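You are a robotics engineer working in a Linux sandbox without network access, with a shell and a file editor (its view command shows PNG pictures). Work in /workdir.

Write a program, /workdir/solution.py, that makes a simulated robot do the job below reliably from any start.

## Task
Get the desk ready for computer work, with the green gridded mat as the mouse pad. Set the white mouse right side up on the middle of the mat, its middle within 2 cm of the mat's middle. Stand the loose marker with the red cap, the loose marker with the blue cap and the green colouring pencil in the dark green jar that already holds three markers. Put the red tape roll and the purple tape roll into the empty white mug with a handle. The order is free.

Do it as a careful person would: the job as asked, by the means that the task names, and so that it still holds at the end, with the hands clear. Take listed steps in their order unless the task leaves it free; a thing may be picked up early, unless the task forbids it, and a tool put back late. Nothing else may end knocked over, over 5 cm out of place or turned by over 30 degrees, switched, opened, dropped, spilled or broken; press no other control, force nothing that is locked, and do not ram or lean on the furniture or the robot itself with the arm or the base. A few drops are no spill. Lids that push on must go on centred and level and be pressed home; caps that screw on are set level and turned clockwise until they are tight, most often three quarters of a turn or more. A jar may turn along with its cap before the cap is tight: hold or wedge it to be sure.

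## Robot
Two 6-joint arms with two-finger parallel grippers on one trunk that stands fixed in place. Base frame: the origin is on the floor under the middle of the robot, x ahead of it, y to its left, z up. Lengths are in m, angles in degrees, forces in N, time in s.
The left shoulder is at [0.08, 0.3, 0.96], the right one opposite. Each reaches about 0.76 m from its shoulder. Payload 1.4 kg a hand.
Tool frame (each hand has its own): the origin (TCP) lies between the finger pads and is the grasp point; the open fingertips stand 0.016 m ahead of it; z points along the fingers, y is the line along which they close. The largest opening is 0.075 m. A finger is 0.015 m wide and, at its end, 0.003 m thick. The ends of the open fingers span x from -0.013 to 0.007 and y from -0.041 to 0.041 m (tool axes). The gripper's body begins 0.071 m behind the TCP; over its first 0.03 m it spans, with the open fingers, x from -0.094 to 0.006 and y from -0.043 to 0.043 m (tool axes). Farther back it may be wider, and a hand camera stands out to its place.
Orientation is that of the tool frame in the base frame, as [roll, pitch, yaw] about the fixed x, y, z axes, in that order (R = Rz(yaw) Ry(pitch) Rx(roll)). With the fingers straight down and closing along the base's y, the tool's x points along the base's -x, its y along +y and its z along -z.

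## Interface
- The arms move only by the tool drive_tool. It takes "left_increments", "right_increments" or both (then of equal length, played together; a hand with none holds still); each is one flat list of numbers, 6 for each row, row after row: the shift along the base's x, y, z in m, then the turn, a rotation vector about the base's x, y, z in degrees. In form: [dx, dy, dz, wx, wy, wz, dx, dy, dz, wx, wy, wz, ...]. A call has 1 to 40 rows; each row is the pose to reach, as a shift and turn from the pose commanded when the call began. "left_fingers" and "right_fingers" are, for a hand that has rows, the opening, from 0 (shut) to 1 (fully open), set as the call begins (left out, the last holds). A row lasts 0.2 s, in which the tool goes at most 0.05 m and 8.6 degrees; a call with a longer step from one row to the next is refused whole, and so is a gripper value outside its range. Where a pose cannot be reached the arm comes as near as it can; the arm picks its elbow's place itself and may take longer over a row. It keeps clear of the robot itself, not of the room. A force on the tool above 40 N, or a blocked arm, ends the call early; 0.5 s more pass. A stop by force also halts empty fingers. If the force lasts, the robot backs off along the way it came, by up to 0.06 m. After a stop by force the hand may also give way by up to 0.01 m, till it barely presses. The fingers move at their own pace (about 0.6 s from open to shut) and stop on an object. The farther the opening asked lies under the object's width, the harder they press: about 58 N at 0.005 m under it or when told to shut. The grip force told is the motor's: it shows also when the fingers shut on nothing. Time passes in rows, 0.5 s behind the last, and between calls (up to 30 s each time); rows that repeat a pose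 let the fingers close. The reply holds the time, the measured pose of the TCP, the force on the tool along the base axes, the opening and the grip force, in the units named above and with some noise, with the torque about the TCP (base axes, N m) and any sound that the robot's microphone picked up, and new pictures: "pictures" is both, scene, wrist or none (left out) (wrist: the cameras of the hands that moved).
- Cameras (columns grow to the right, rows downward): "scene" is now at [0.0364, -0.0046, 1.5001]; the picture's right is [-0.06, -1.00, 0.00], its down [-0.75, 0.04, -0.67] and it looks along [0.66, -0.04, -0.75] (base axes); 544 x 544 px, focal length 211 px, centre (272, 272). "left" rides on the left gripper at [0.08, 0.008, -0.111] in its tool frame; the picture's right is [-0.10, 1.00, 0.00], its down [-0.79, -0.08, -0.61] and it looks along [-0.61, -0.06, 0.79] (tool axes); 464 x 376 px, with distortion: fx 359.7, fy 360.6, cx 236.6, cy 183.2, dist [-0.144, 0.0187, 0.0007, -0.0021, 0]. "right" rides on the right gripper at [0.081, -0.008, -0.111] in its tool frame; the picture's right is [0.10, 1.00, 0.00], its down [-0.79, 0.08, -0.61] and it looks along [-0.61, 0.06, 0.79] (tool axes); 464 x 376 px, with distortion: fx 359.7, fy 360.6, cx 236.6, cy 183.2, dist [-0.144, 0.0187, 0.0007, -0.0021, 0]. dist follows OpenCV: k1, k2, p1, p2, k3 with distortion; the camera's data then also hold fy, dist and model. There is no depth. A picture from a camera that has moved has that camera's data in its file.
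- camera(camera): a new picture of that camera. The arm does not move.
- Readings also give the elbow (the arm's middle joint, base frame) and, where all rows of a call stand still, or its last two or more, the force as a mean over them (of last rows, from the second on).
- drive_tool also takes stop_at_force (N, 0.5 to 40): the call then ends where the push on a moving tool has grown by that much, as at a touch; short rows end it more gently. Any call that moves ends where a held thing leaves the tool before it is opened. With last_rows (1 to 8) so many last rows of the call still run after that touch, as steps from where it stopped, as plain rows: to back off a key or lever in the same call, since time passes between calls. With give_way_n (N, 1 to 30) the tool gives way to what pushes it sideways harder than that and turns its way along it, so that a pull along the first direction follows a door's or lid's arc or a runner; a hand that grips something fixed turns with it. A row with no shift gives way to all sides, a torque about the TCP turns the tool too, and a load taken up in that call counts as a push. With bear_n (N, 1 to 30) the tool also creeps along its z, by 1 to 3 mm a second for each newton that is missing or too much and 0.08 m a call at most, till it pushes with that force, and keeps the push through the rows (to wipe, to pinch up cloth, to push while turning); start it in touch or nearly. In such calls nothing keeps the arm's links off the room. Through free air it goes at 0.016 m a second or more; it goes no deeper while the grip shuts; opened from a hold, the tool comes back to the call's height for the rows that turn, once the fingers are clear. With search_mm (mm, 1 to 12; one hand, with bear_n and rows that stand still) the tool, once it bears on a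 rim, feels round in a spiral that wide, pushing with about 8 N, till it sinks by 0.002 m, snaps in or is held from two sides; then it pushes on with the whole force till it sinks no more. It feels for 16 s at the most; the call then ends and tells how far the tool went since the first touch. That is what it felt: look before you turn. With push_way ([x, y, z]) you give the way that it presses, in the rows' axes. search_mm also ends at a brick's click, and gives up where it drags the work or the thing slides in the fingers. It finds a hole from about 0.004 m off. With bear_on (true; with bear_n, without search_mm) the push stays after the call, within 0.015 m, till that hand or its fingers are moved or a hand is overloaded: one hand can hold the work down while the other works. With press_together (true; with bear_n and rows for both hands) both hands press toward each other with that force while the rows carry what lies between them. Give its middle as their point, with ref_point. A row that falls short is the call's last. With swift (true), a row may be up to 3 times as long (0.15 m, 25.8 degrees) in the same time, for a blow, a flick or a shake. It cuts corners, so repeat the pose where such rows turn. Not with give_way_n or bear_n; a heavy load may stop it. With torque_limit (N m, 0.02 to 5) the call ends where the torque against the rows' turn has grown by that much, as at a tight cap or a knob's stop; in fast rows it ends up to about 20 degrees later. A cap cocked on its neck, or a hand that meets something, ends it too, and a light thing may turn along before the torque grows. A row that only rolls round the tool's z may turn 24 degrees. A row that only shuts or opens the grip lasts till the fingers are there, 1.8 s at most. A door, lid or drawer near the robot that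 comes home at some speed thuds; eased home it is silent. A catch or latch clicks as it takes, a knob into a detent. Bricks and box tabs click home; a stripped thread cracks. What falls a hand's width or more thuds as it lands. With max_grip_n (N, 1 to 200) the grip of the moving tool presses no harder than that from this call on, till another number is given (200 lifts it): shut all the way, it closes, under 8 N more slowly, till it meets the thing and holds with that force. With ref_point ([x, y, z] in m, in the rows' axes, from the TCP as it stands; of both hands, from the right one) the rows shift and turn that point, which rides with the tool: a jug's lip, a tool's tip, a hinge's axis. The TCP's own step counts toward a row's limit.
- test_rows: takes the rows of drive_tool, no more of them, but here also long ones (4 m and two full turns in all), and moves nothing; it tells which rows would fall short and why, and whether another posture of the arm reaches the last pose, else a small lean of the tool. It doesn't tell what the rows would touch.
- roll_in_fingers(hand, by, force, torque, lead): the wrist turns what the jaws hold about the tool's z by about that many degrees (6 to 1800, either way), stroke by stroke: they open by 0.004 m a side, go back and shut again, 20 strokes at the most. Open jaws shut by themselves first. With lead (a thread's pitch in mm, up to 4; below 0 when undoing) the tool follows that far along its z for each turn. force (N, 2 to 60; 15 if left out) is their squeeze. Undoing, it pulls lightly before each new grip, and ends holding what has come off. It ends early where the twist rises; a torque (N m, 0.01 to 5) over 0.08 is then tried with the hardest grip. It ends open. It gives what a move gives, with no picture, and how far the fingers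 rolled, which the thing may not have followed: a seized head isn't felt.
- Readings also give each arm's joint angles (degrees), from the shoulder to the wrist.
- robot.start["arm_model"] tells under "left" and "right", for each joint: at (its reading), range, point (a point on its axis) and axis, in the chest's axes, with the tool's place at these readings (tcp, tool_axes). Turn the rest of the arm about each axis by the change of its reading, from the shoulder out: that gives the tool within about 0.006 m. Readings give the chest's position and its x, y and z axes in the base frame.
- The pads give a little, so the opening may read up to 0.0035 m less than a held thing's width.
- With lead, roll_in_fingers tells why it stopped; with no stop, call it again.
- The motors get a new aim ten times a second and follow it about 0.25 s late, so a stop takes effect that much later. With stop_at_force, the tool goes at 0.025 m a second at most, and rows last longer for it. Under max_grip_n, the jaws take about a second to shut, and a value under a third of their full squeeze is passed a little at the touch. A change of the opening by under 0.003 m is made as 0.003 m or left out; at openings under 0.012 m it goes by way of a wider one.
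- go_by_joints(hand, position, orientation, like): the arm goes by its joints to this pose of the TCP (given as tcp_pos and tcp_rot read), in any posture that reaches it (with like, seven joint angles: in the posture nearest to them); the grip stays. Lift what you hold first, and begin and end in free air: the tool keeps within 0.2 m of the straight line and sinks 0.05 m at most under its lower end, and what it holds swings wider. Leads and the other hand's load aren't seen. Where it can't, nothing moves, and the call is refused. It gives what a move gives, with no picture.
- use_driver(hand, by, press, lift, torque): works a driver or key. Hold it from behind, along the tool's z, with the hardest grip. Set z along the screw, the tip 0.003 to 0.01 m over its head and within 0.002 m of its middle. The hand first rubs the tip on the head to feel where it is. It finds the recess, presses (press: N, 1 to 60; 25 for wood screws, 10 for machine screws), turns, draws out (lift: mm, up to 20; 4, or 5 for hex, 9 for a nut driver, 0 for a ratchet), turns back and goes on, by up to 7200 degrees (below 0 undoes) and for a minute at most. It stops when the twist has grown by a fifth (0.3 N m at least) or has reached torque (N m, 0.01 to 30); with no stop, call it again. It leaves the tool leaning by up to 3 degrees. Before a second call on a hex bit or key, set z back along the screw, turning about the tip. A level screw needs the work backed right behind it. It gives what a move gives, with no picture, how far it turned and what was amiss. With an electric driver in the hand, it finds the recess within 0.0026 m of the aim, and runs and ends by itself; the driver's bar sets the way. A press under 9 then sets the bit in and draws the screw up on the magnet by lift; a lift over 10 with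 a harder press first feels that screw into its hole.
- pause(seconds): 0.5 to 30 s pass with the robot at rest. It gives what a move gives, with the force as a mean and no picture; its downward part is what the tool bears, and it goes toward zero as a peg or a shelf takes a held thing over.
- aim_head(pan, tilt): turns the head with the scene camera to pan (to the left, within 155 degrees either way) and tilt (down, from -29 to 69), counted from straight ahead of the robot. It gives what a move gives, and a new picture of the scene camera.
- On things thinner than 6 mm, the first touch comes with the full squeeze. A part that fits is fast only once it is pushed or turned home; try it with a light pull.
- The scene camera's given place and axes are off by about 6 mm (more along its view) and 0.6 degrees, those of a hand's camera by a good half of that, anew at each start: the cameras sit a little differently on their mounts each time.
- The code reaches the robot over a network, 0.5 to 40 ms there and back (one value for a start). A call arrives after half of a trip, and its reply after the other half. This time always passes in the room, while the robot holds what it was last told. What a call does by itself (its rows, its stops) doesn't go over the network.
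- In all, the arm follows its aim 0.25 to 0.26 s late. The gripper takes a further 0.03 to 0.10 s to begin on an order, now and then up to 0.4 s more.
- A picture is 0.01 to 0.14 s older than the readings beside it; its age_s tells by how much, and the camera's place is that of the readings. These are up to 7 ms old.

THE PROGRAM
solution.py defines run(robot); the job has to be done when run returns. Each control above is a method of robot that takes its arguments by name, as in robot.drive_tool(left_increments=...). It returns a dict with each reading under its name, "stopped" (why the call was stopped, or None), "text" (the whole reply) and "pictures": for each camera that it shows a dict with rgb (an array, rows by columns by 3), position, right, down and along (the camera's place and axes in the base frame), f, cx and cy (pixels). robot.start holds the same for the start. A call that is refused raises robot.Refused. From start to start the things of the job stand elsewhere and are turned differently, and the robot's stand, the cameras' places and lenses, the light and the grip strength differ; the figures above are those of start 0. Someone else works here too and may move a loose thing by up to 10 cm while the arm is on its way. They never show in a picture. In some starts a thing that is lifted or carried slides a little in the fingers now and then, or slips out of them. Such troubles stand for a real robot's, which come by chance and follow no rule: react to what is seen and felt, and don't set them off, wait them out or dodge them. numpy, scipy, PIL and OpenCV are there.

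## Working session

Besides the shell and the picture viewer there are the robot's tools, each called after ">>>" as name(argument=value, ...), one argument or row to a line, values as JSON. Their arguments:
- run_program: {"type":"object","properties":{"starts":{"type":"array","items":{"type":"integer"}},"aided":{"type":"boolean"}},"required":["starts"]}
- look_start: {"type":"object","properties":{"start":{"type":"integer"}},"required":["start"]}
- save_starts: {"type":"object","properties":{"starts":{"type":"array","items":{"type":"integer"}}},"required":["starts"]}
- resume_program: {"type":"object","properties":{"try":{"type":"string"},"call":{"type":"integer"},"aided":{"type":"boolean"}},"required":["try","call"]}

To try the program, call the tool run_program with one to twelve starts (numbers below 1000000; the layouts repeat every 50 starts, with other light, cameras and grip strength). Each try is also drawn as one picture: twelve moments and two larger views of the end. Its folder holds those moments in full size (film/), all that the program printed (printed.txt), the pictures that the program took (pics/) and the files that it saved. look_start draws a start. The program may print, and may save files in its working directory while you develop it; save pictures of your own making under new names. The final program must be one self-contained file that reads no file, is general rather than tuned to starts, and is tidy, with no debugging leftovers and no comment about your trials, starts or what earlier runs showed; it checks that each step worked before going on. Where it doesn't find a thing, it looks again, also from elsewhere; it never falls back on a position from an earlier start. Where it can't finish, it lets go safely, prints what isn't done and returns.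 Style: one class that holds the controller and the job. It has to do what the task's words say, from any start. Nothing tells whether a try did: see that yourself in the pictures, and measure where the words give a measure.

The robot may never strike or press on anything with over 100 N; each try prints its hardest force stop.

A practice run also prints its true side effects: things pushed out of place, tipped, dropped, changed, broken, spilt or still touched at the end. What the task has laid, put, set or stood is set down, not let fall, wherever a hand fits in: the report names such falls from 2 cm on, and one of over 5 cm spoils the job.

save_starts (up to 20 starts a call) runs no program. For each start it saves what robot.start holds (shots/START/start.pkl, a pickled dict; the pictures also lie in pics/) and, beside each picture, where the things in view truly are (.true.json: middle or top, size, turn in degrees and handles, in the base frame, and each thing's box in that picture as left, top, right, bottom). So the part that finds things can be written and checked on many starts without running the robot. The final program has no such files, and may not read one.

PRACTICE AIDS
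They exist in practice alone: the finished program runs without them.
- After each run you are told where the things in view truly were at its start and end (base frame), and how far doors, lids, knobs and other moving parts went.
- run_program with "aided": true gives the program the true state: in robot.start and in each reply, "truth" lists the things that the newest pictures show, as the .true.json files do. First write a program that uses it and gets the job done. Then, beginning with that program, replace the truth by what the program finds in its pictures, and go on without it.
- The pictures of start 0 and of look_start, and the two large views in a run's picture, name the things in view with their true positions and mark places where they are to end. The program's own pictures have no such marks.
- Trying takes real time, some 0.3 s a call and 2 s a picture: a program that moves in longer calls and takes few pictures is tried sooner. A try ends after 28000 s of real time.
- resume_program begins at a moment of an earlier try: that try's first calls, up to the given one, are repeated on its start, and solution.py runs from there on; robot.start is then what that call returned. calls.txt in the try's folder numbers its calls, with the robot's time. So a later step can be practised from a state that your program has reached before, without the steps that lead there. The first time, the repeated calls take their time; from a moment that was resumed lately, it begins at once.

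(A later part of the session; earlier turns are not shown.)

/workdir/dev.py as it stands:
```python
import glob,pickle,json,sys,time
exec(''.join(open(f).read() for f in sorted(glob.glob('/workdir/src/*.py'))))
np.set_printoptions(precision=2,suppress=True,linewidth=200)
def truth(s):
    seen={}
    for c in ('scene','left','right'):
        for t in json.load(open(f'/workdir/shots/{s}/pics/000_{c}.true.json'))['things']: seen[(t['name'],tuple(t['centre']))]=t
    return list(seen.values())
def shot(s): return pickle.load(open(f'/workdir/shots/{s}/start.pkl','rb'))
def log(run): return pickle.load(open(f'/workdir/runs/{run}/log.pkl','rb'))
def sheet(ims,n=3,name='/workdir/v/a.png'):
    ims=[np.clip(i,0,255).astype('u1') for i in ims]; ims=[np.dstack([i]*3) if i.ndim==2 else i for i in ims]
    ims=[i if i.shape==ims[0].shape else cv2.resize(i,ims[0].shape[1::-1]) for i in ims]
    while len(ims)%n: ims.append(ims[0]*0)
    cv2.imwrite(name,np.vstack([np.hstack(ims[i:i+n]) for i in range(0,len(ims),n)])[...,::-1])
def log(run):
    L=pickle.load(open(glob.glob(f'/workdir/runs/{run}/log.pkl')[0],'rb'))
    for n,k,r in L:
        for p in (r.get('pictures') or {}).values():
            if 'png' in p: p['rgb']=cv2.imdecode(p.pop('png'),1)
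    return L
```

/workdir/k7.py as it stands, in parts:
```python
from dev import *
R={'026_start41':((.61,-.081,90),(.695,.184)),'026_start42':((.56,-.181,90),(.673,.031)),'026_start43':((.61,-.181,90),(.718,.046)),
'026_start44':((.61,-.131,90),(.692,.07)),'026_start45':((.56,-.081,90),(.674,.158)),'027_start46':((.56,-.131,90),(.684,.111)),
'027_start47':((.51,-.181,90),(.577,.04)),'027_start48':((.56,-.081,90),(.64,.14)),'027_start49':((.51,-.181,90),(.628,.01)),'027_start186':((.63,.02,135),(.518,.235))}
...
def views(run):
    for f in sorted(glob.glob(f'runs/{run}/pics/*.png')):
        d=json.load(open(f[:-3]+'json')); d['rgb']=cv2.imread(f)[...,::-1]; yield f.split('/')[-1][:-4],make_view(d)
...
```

View /workdir/v/a.png

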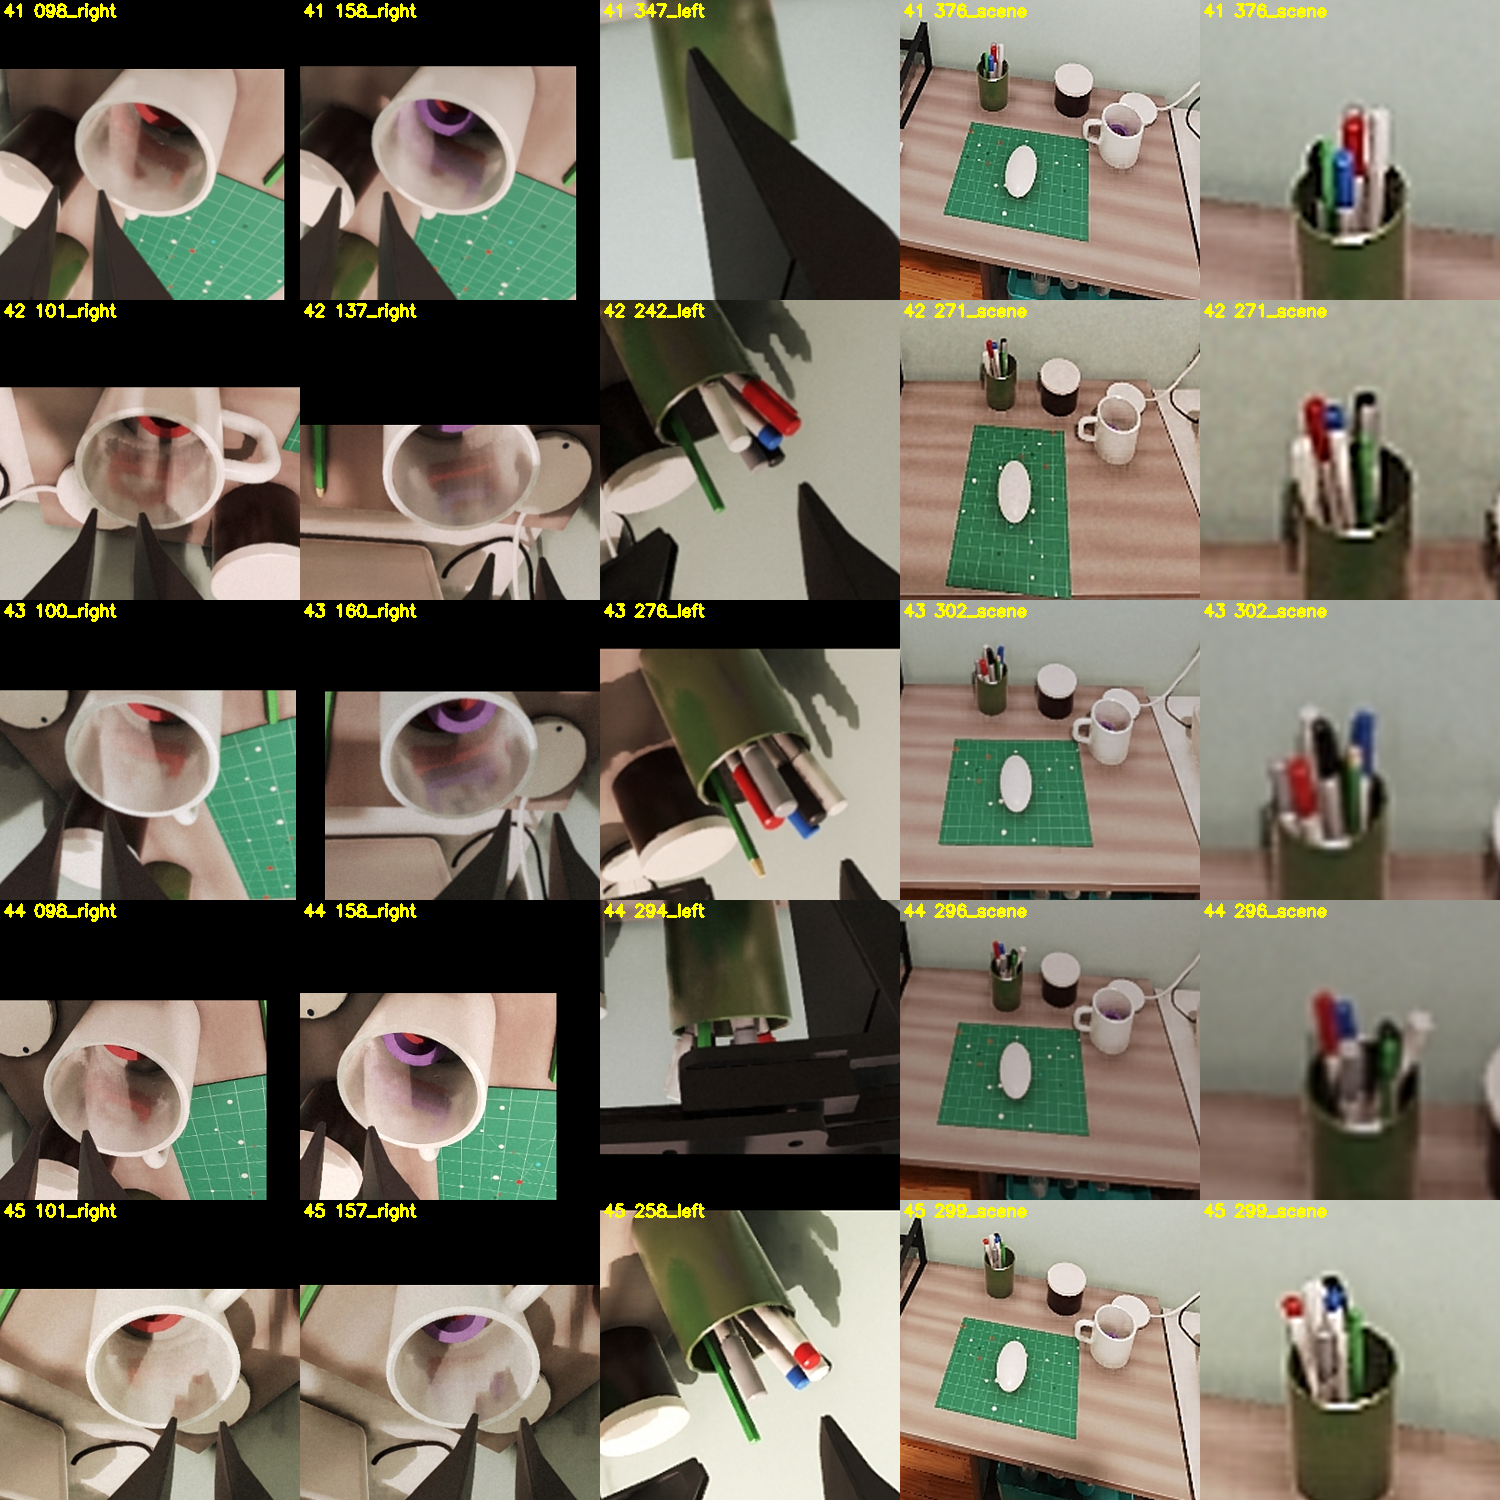

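View /workdir/v/b.png

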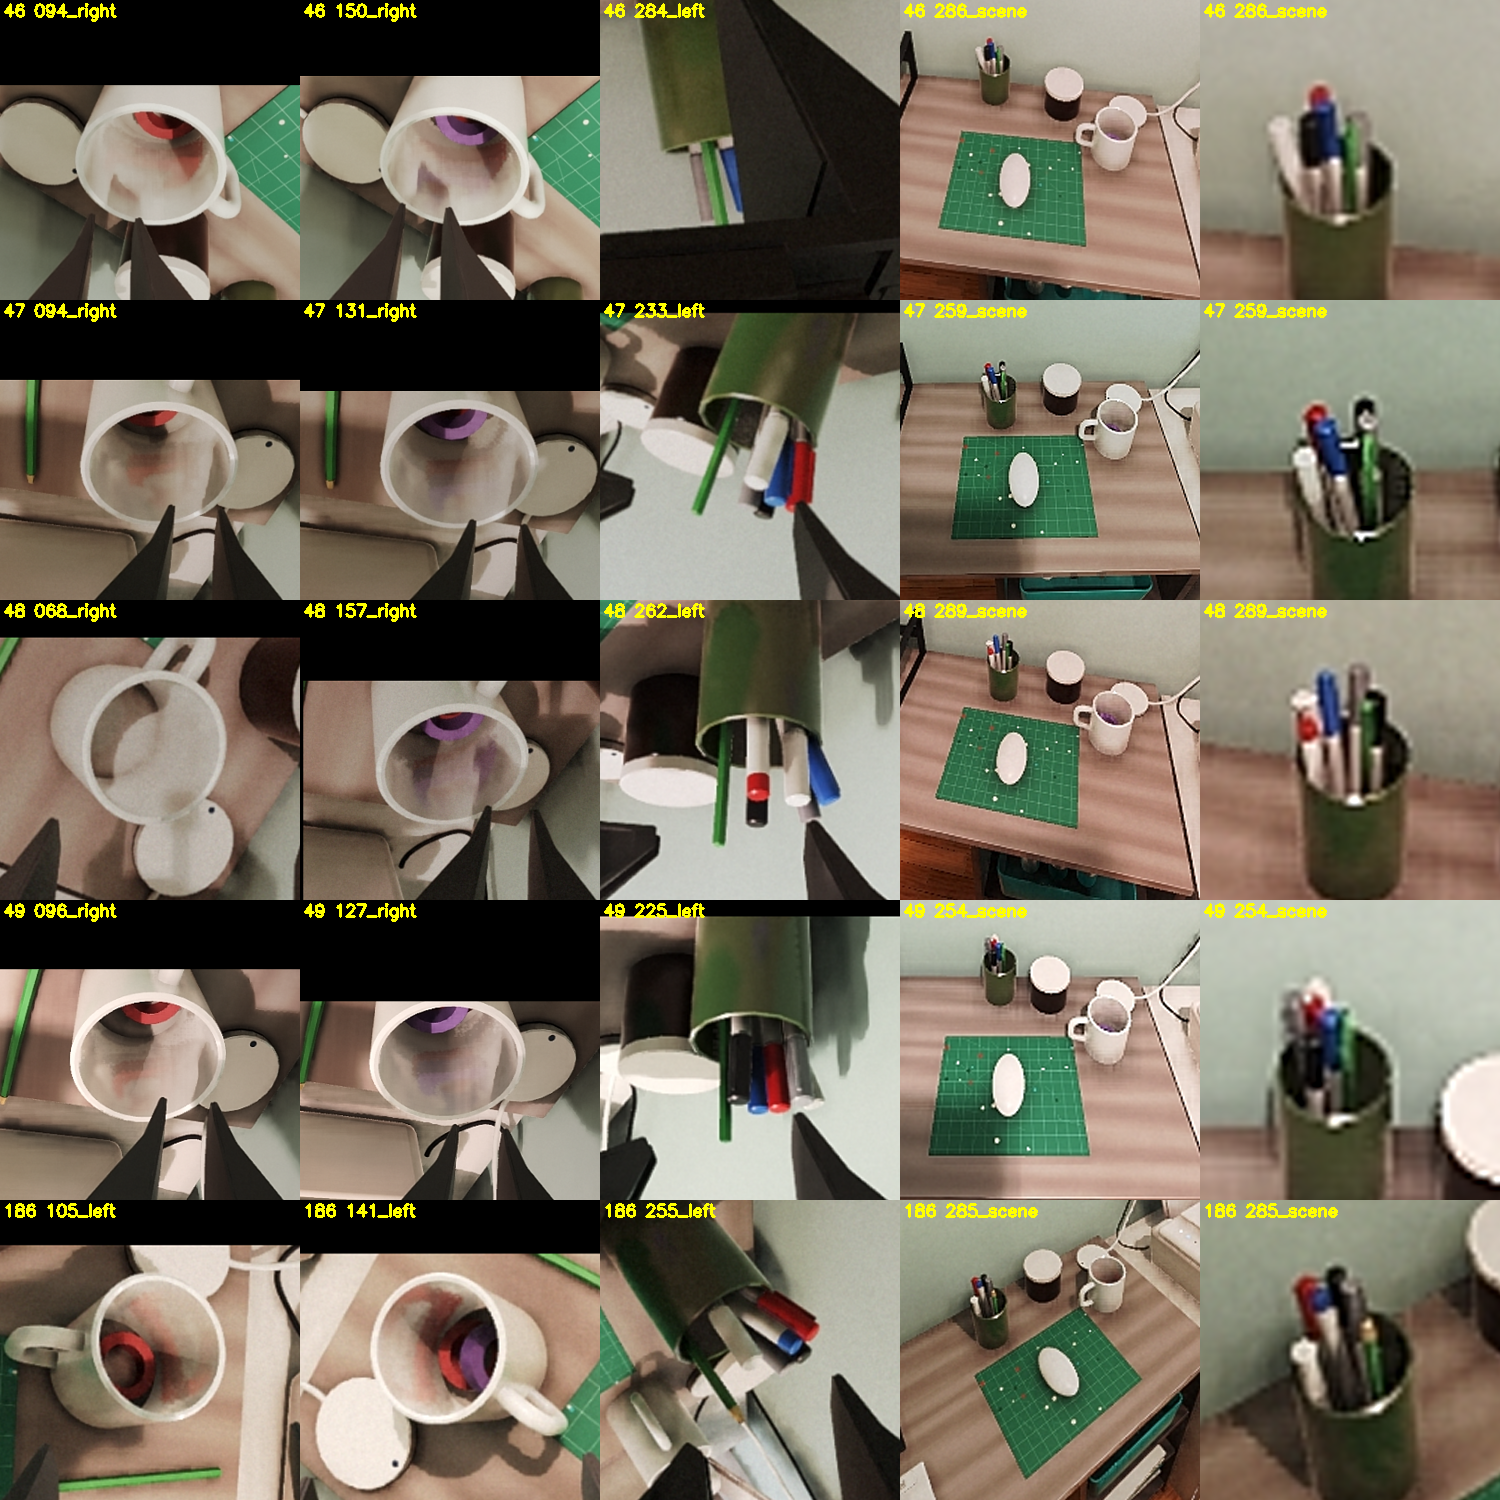

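```bash
cd /workdir; cmp solution.py runs/027_start186/solution.py && cmp solution.py runs/026_start41/solution.py && echo same; grep -c "^class " solution.py; grep -n "^import\|^from" solution.py; grep -n "print(" solution.py; grep -n -i "#.*\(start \|trial\|run \|debug\)" solution.py; python3 - <<'E'
from dev import *
ims=[]
for run in ('026_start45','026_start41','026_start42'):
    fs=[f for f in sorted(glob.glob(f'runs/{run}/pics/*.png')) if 'scene' not in f]
    pick=[fs[-2],fs[-1]]
    for f in pick:
        im=np.ascontiguousarray(cv2.imread(f)[...,::-1]); cv2.putText(im,run[-2:]+' '+f.split('/')[-1],(4,18),0,.6,(255,255,0),2); ims.append(im)
sheet([ims[k] for k in (0,2,4,1,3,5)])
E
```

```text
same
1
6:from functools import cache
7:from types import SimpleNamespace as Record
9:import cv2
10:import numpy as np
11:from scipy import ndimage
12:from scipy.optimize import least_squares
13:from scipy.spatial.transform import Rotation
1700:            print(f"Trouble: {error}.")
1731:        print("Not done: " + ", ".join(left) + "." if left else "The desk is ready.")
```

View /workdir/v/a.png

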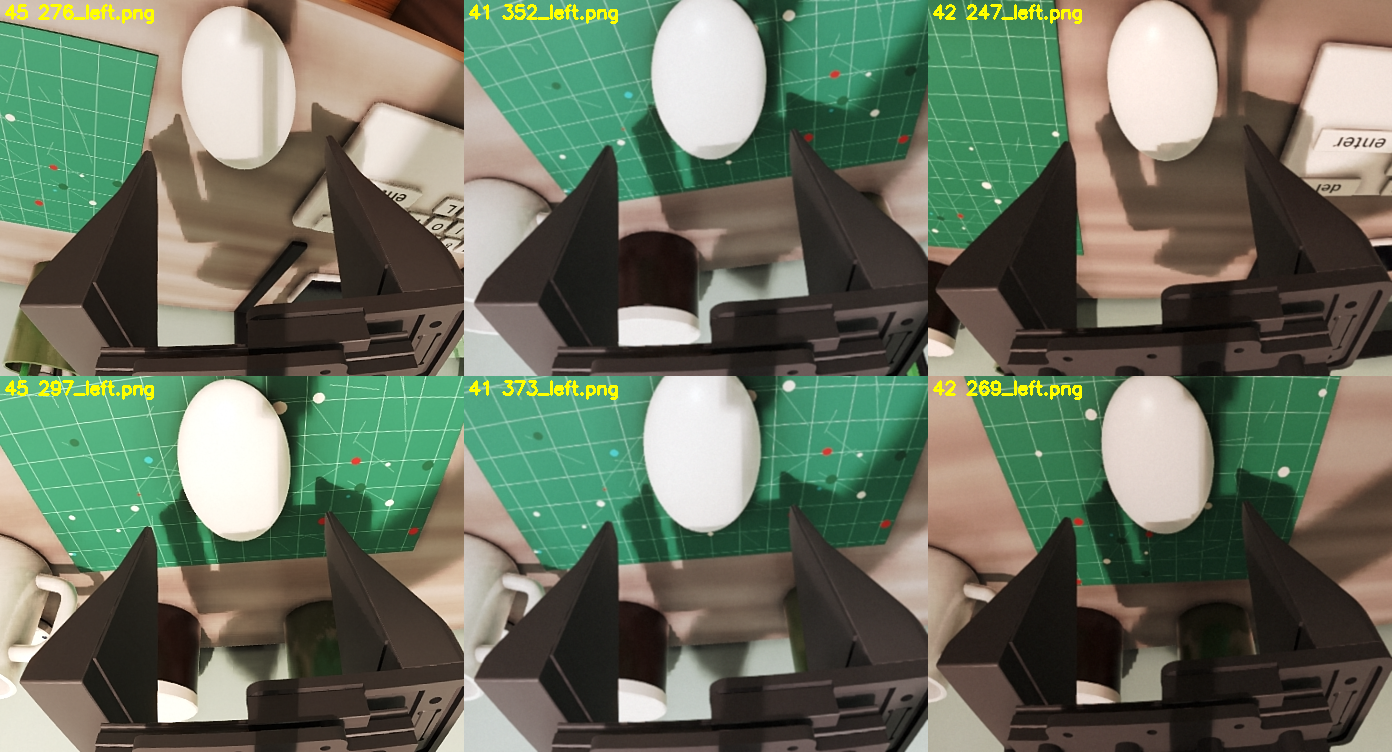

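```bash
cd /workdir; ls runs/026_start45/pics/*.png | sed 's/.*\///' | tail -32 | tr '\n' ' '; echo; sed -n 225,266p runs/026_start45/calls.txt | tr '\n' ';'; python3 - <<'E'
from dev import *
fs=[f for f in sorted(glob.glob('runs/026_start45/pics/*.png')) if int(f.split('/')[-1][:3])>258][:6]
ims=[]
for f in fs:
    im=cv2.resize(np.ascontiguousarray(cv2.imread(f)[...,::-1]),(420,380)); cv2.putText(im,f.split('/')[-1],(4,18),0,.6,(255,255,0),2); ims.append(im)
sheet(ims)
E
```

```text
059_scene.png 061_left.png 066_right.png 068_scene.png 071_right.png 084_right.png 101_right.png 103_scene.png 106_left.png 127_scene.png 129_right.png 141_right.png 157_right.png 159_scene.png 161_right.png 173_left.png 187_left.png 191_scene.png 193_right.png 206_left.png 224_left.png 228_scene.png 230_right.png 241_left.png 258_left.png 261_scene.png 263_left.png 272_scene.png 274_scene.png 276_left.png 297_left.png 299_scene.png 
225 428.1 s drive_tool;226 428.9 s drive_tool;227 433.3 s drive_tool;228 439.6 s drive_tool;229 440.6 s aim_head;230 445.3 s drive_tool;231 446.0 s drive_tool;232 447.3 s drive_tool;233 448.2 s drive_tool;234 449.4 s drive_tool;235 450.8 s drive_tool;236 452.3 s drive_tool;237 453.6 s drive_tool;238 455.5 s drive_tool;239 460.1 s drive_tool;240 461.2 s aim_head;241 463.8 s drive_tool;242 464.9 s aim_head;243 469.7 s drive_tool;244 470.4 s drive_tool;245 471.7 s drive_tool;246 472.7 s drive_tool;247 473.6 s drive_tool;248 474.6 s drive_tool;249 476.1 s drive_tool;250 477.5 s drive_tool;251 479.0 s drive_tool;252 480.2 s drive_tool;253 481.9 s drive_tool;254 483.1 s drive_tool;255 484.1 s drive_tool;256 485.0 s drive_tool;257 486.0 s drive_tool;258 487.3 s drive_tool;259 488.3 s drive_tool;260 489.2 s drive_tool;261 490.8 s drive_tool;262 492.4 s drive_tool;263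 493.5 s drive_tool;264 494.3 s drive_tool;265 499.6 s drive_tool;266 500.6 s aim_head;
```

View /workdir/v/a.png

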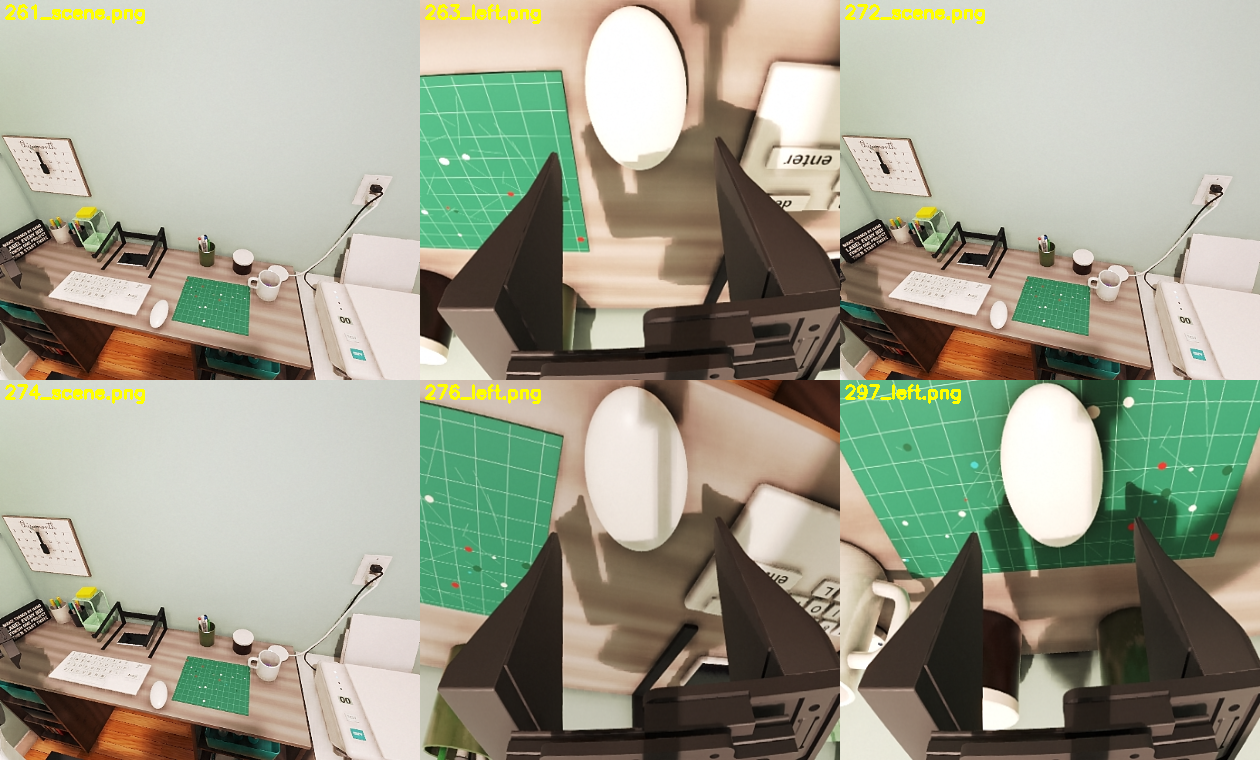

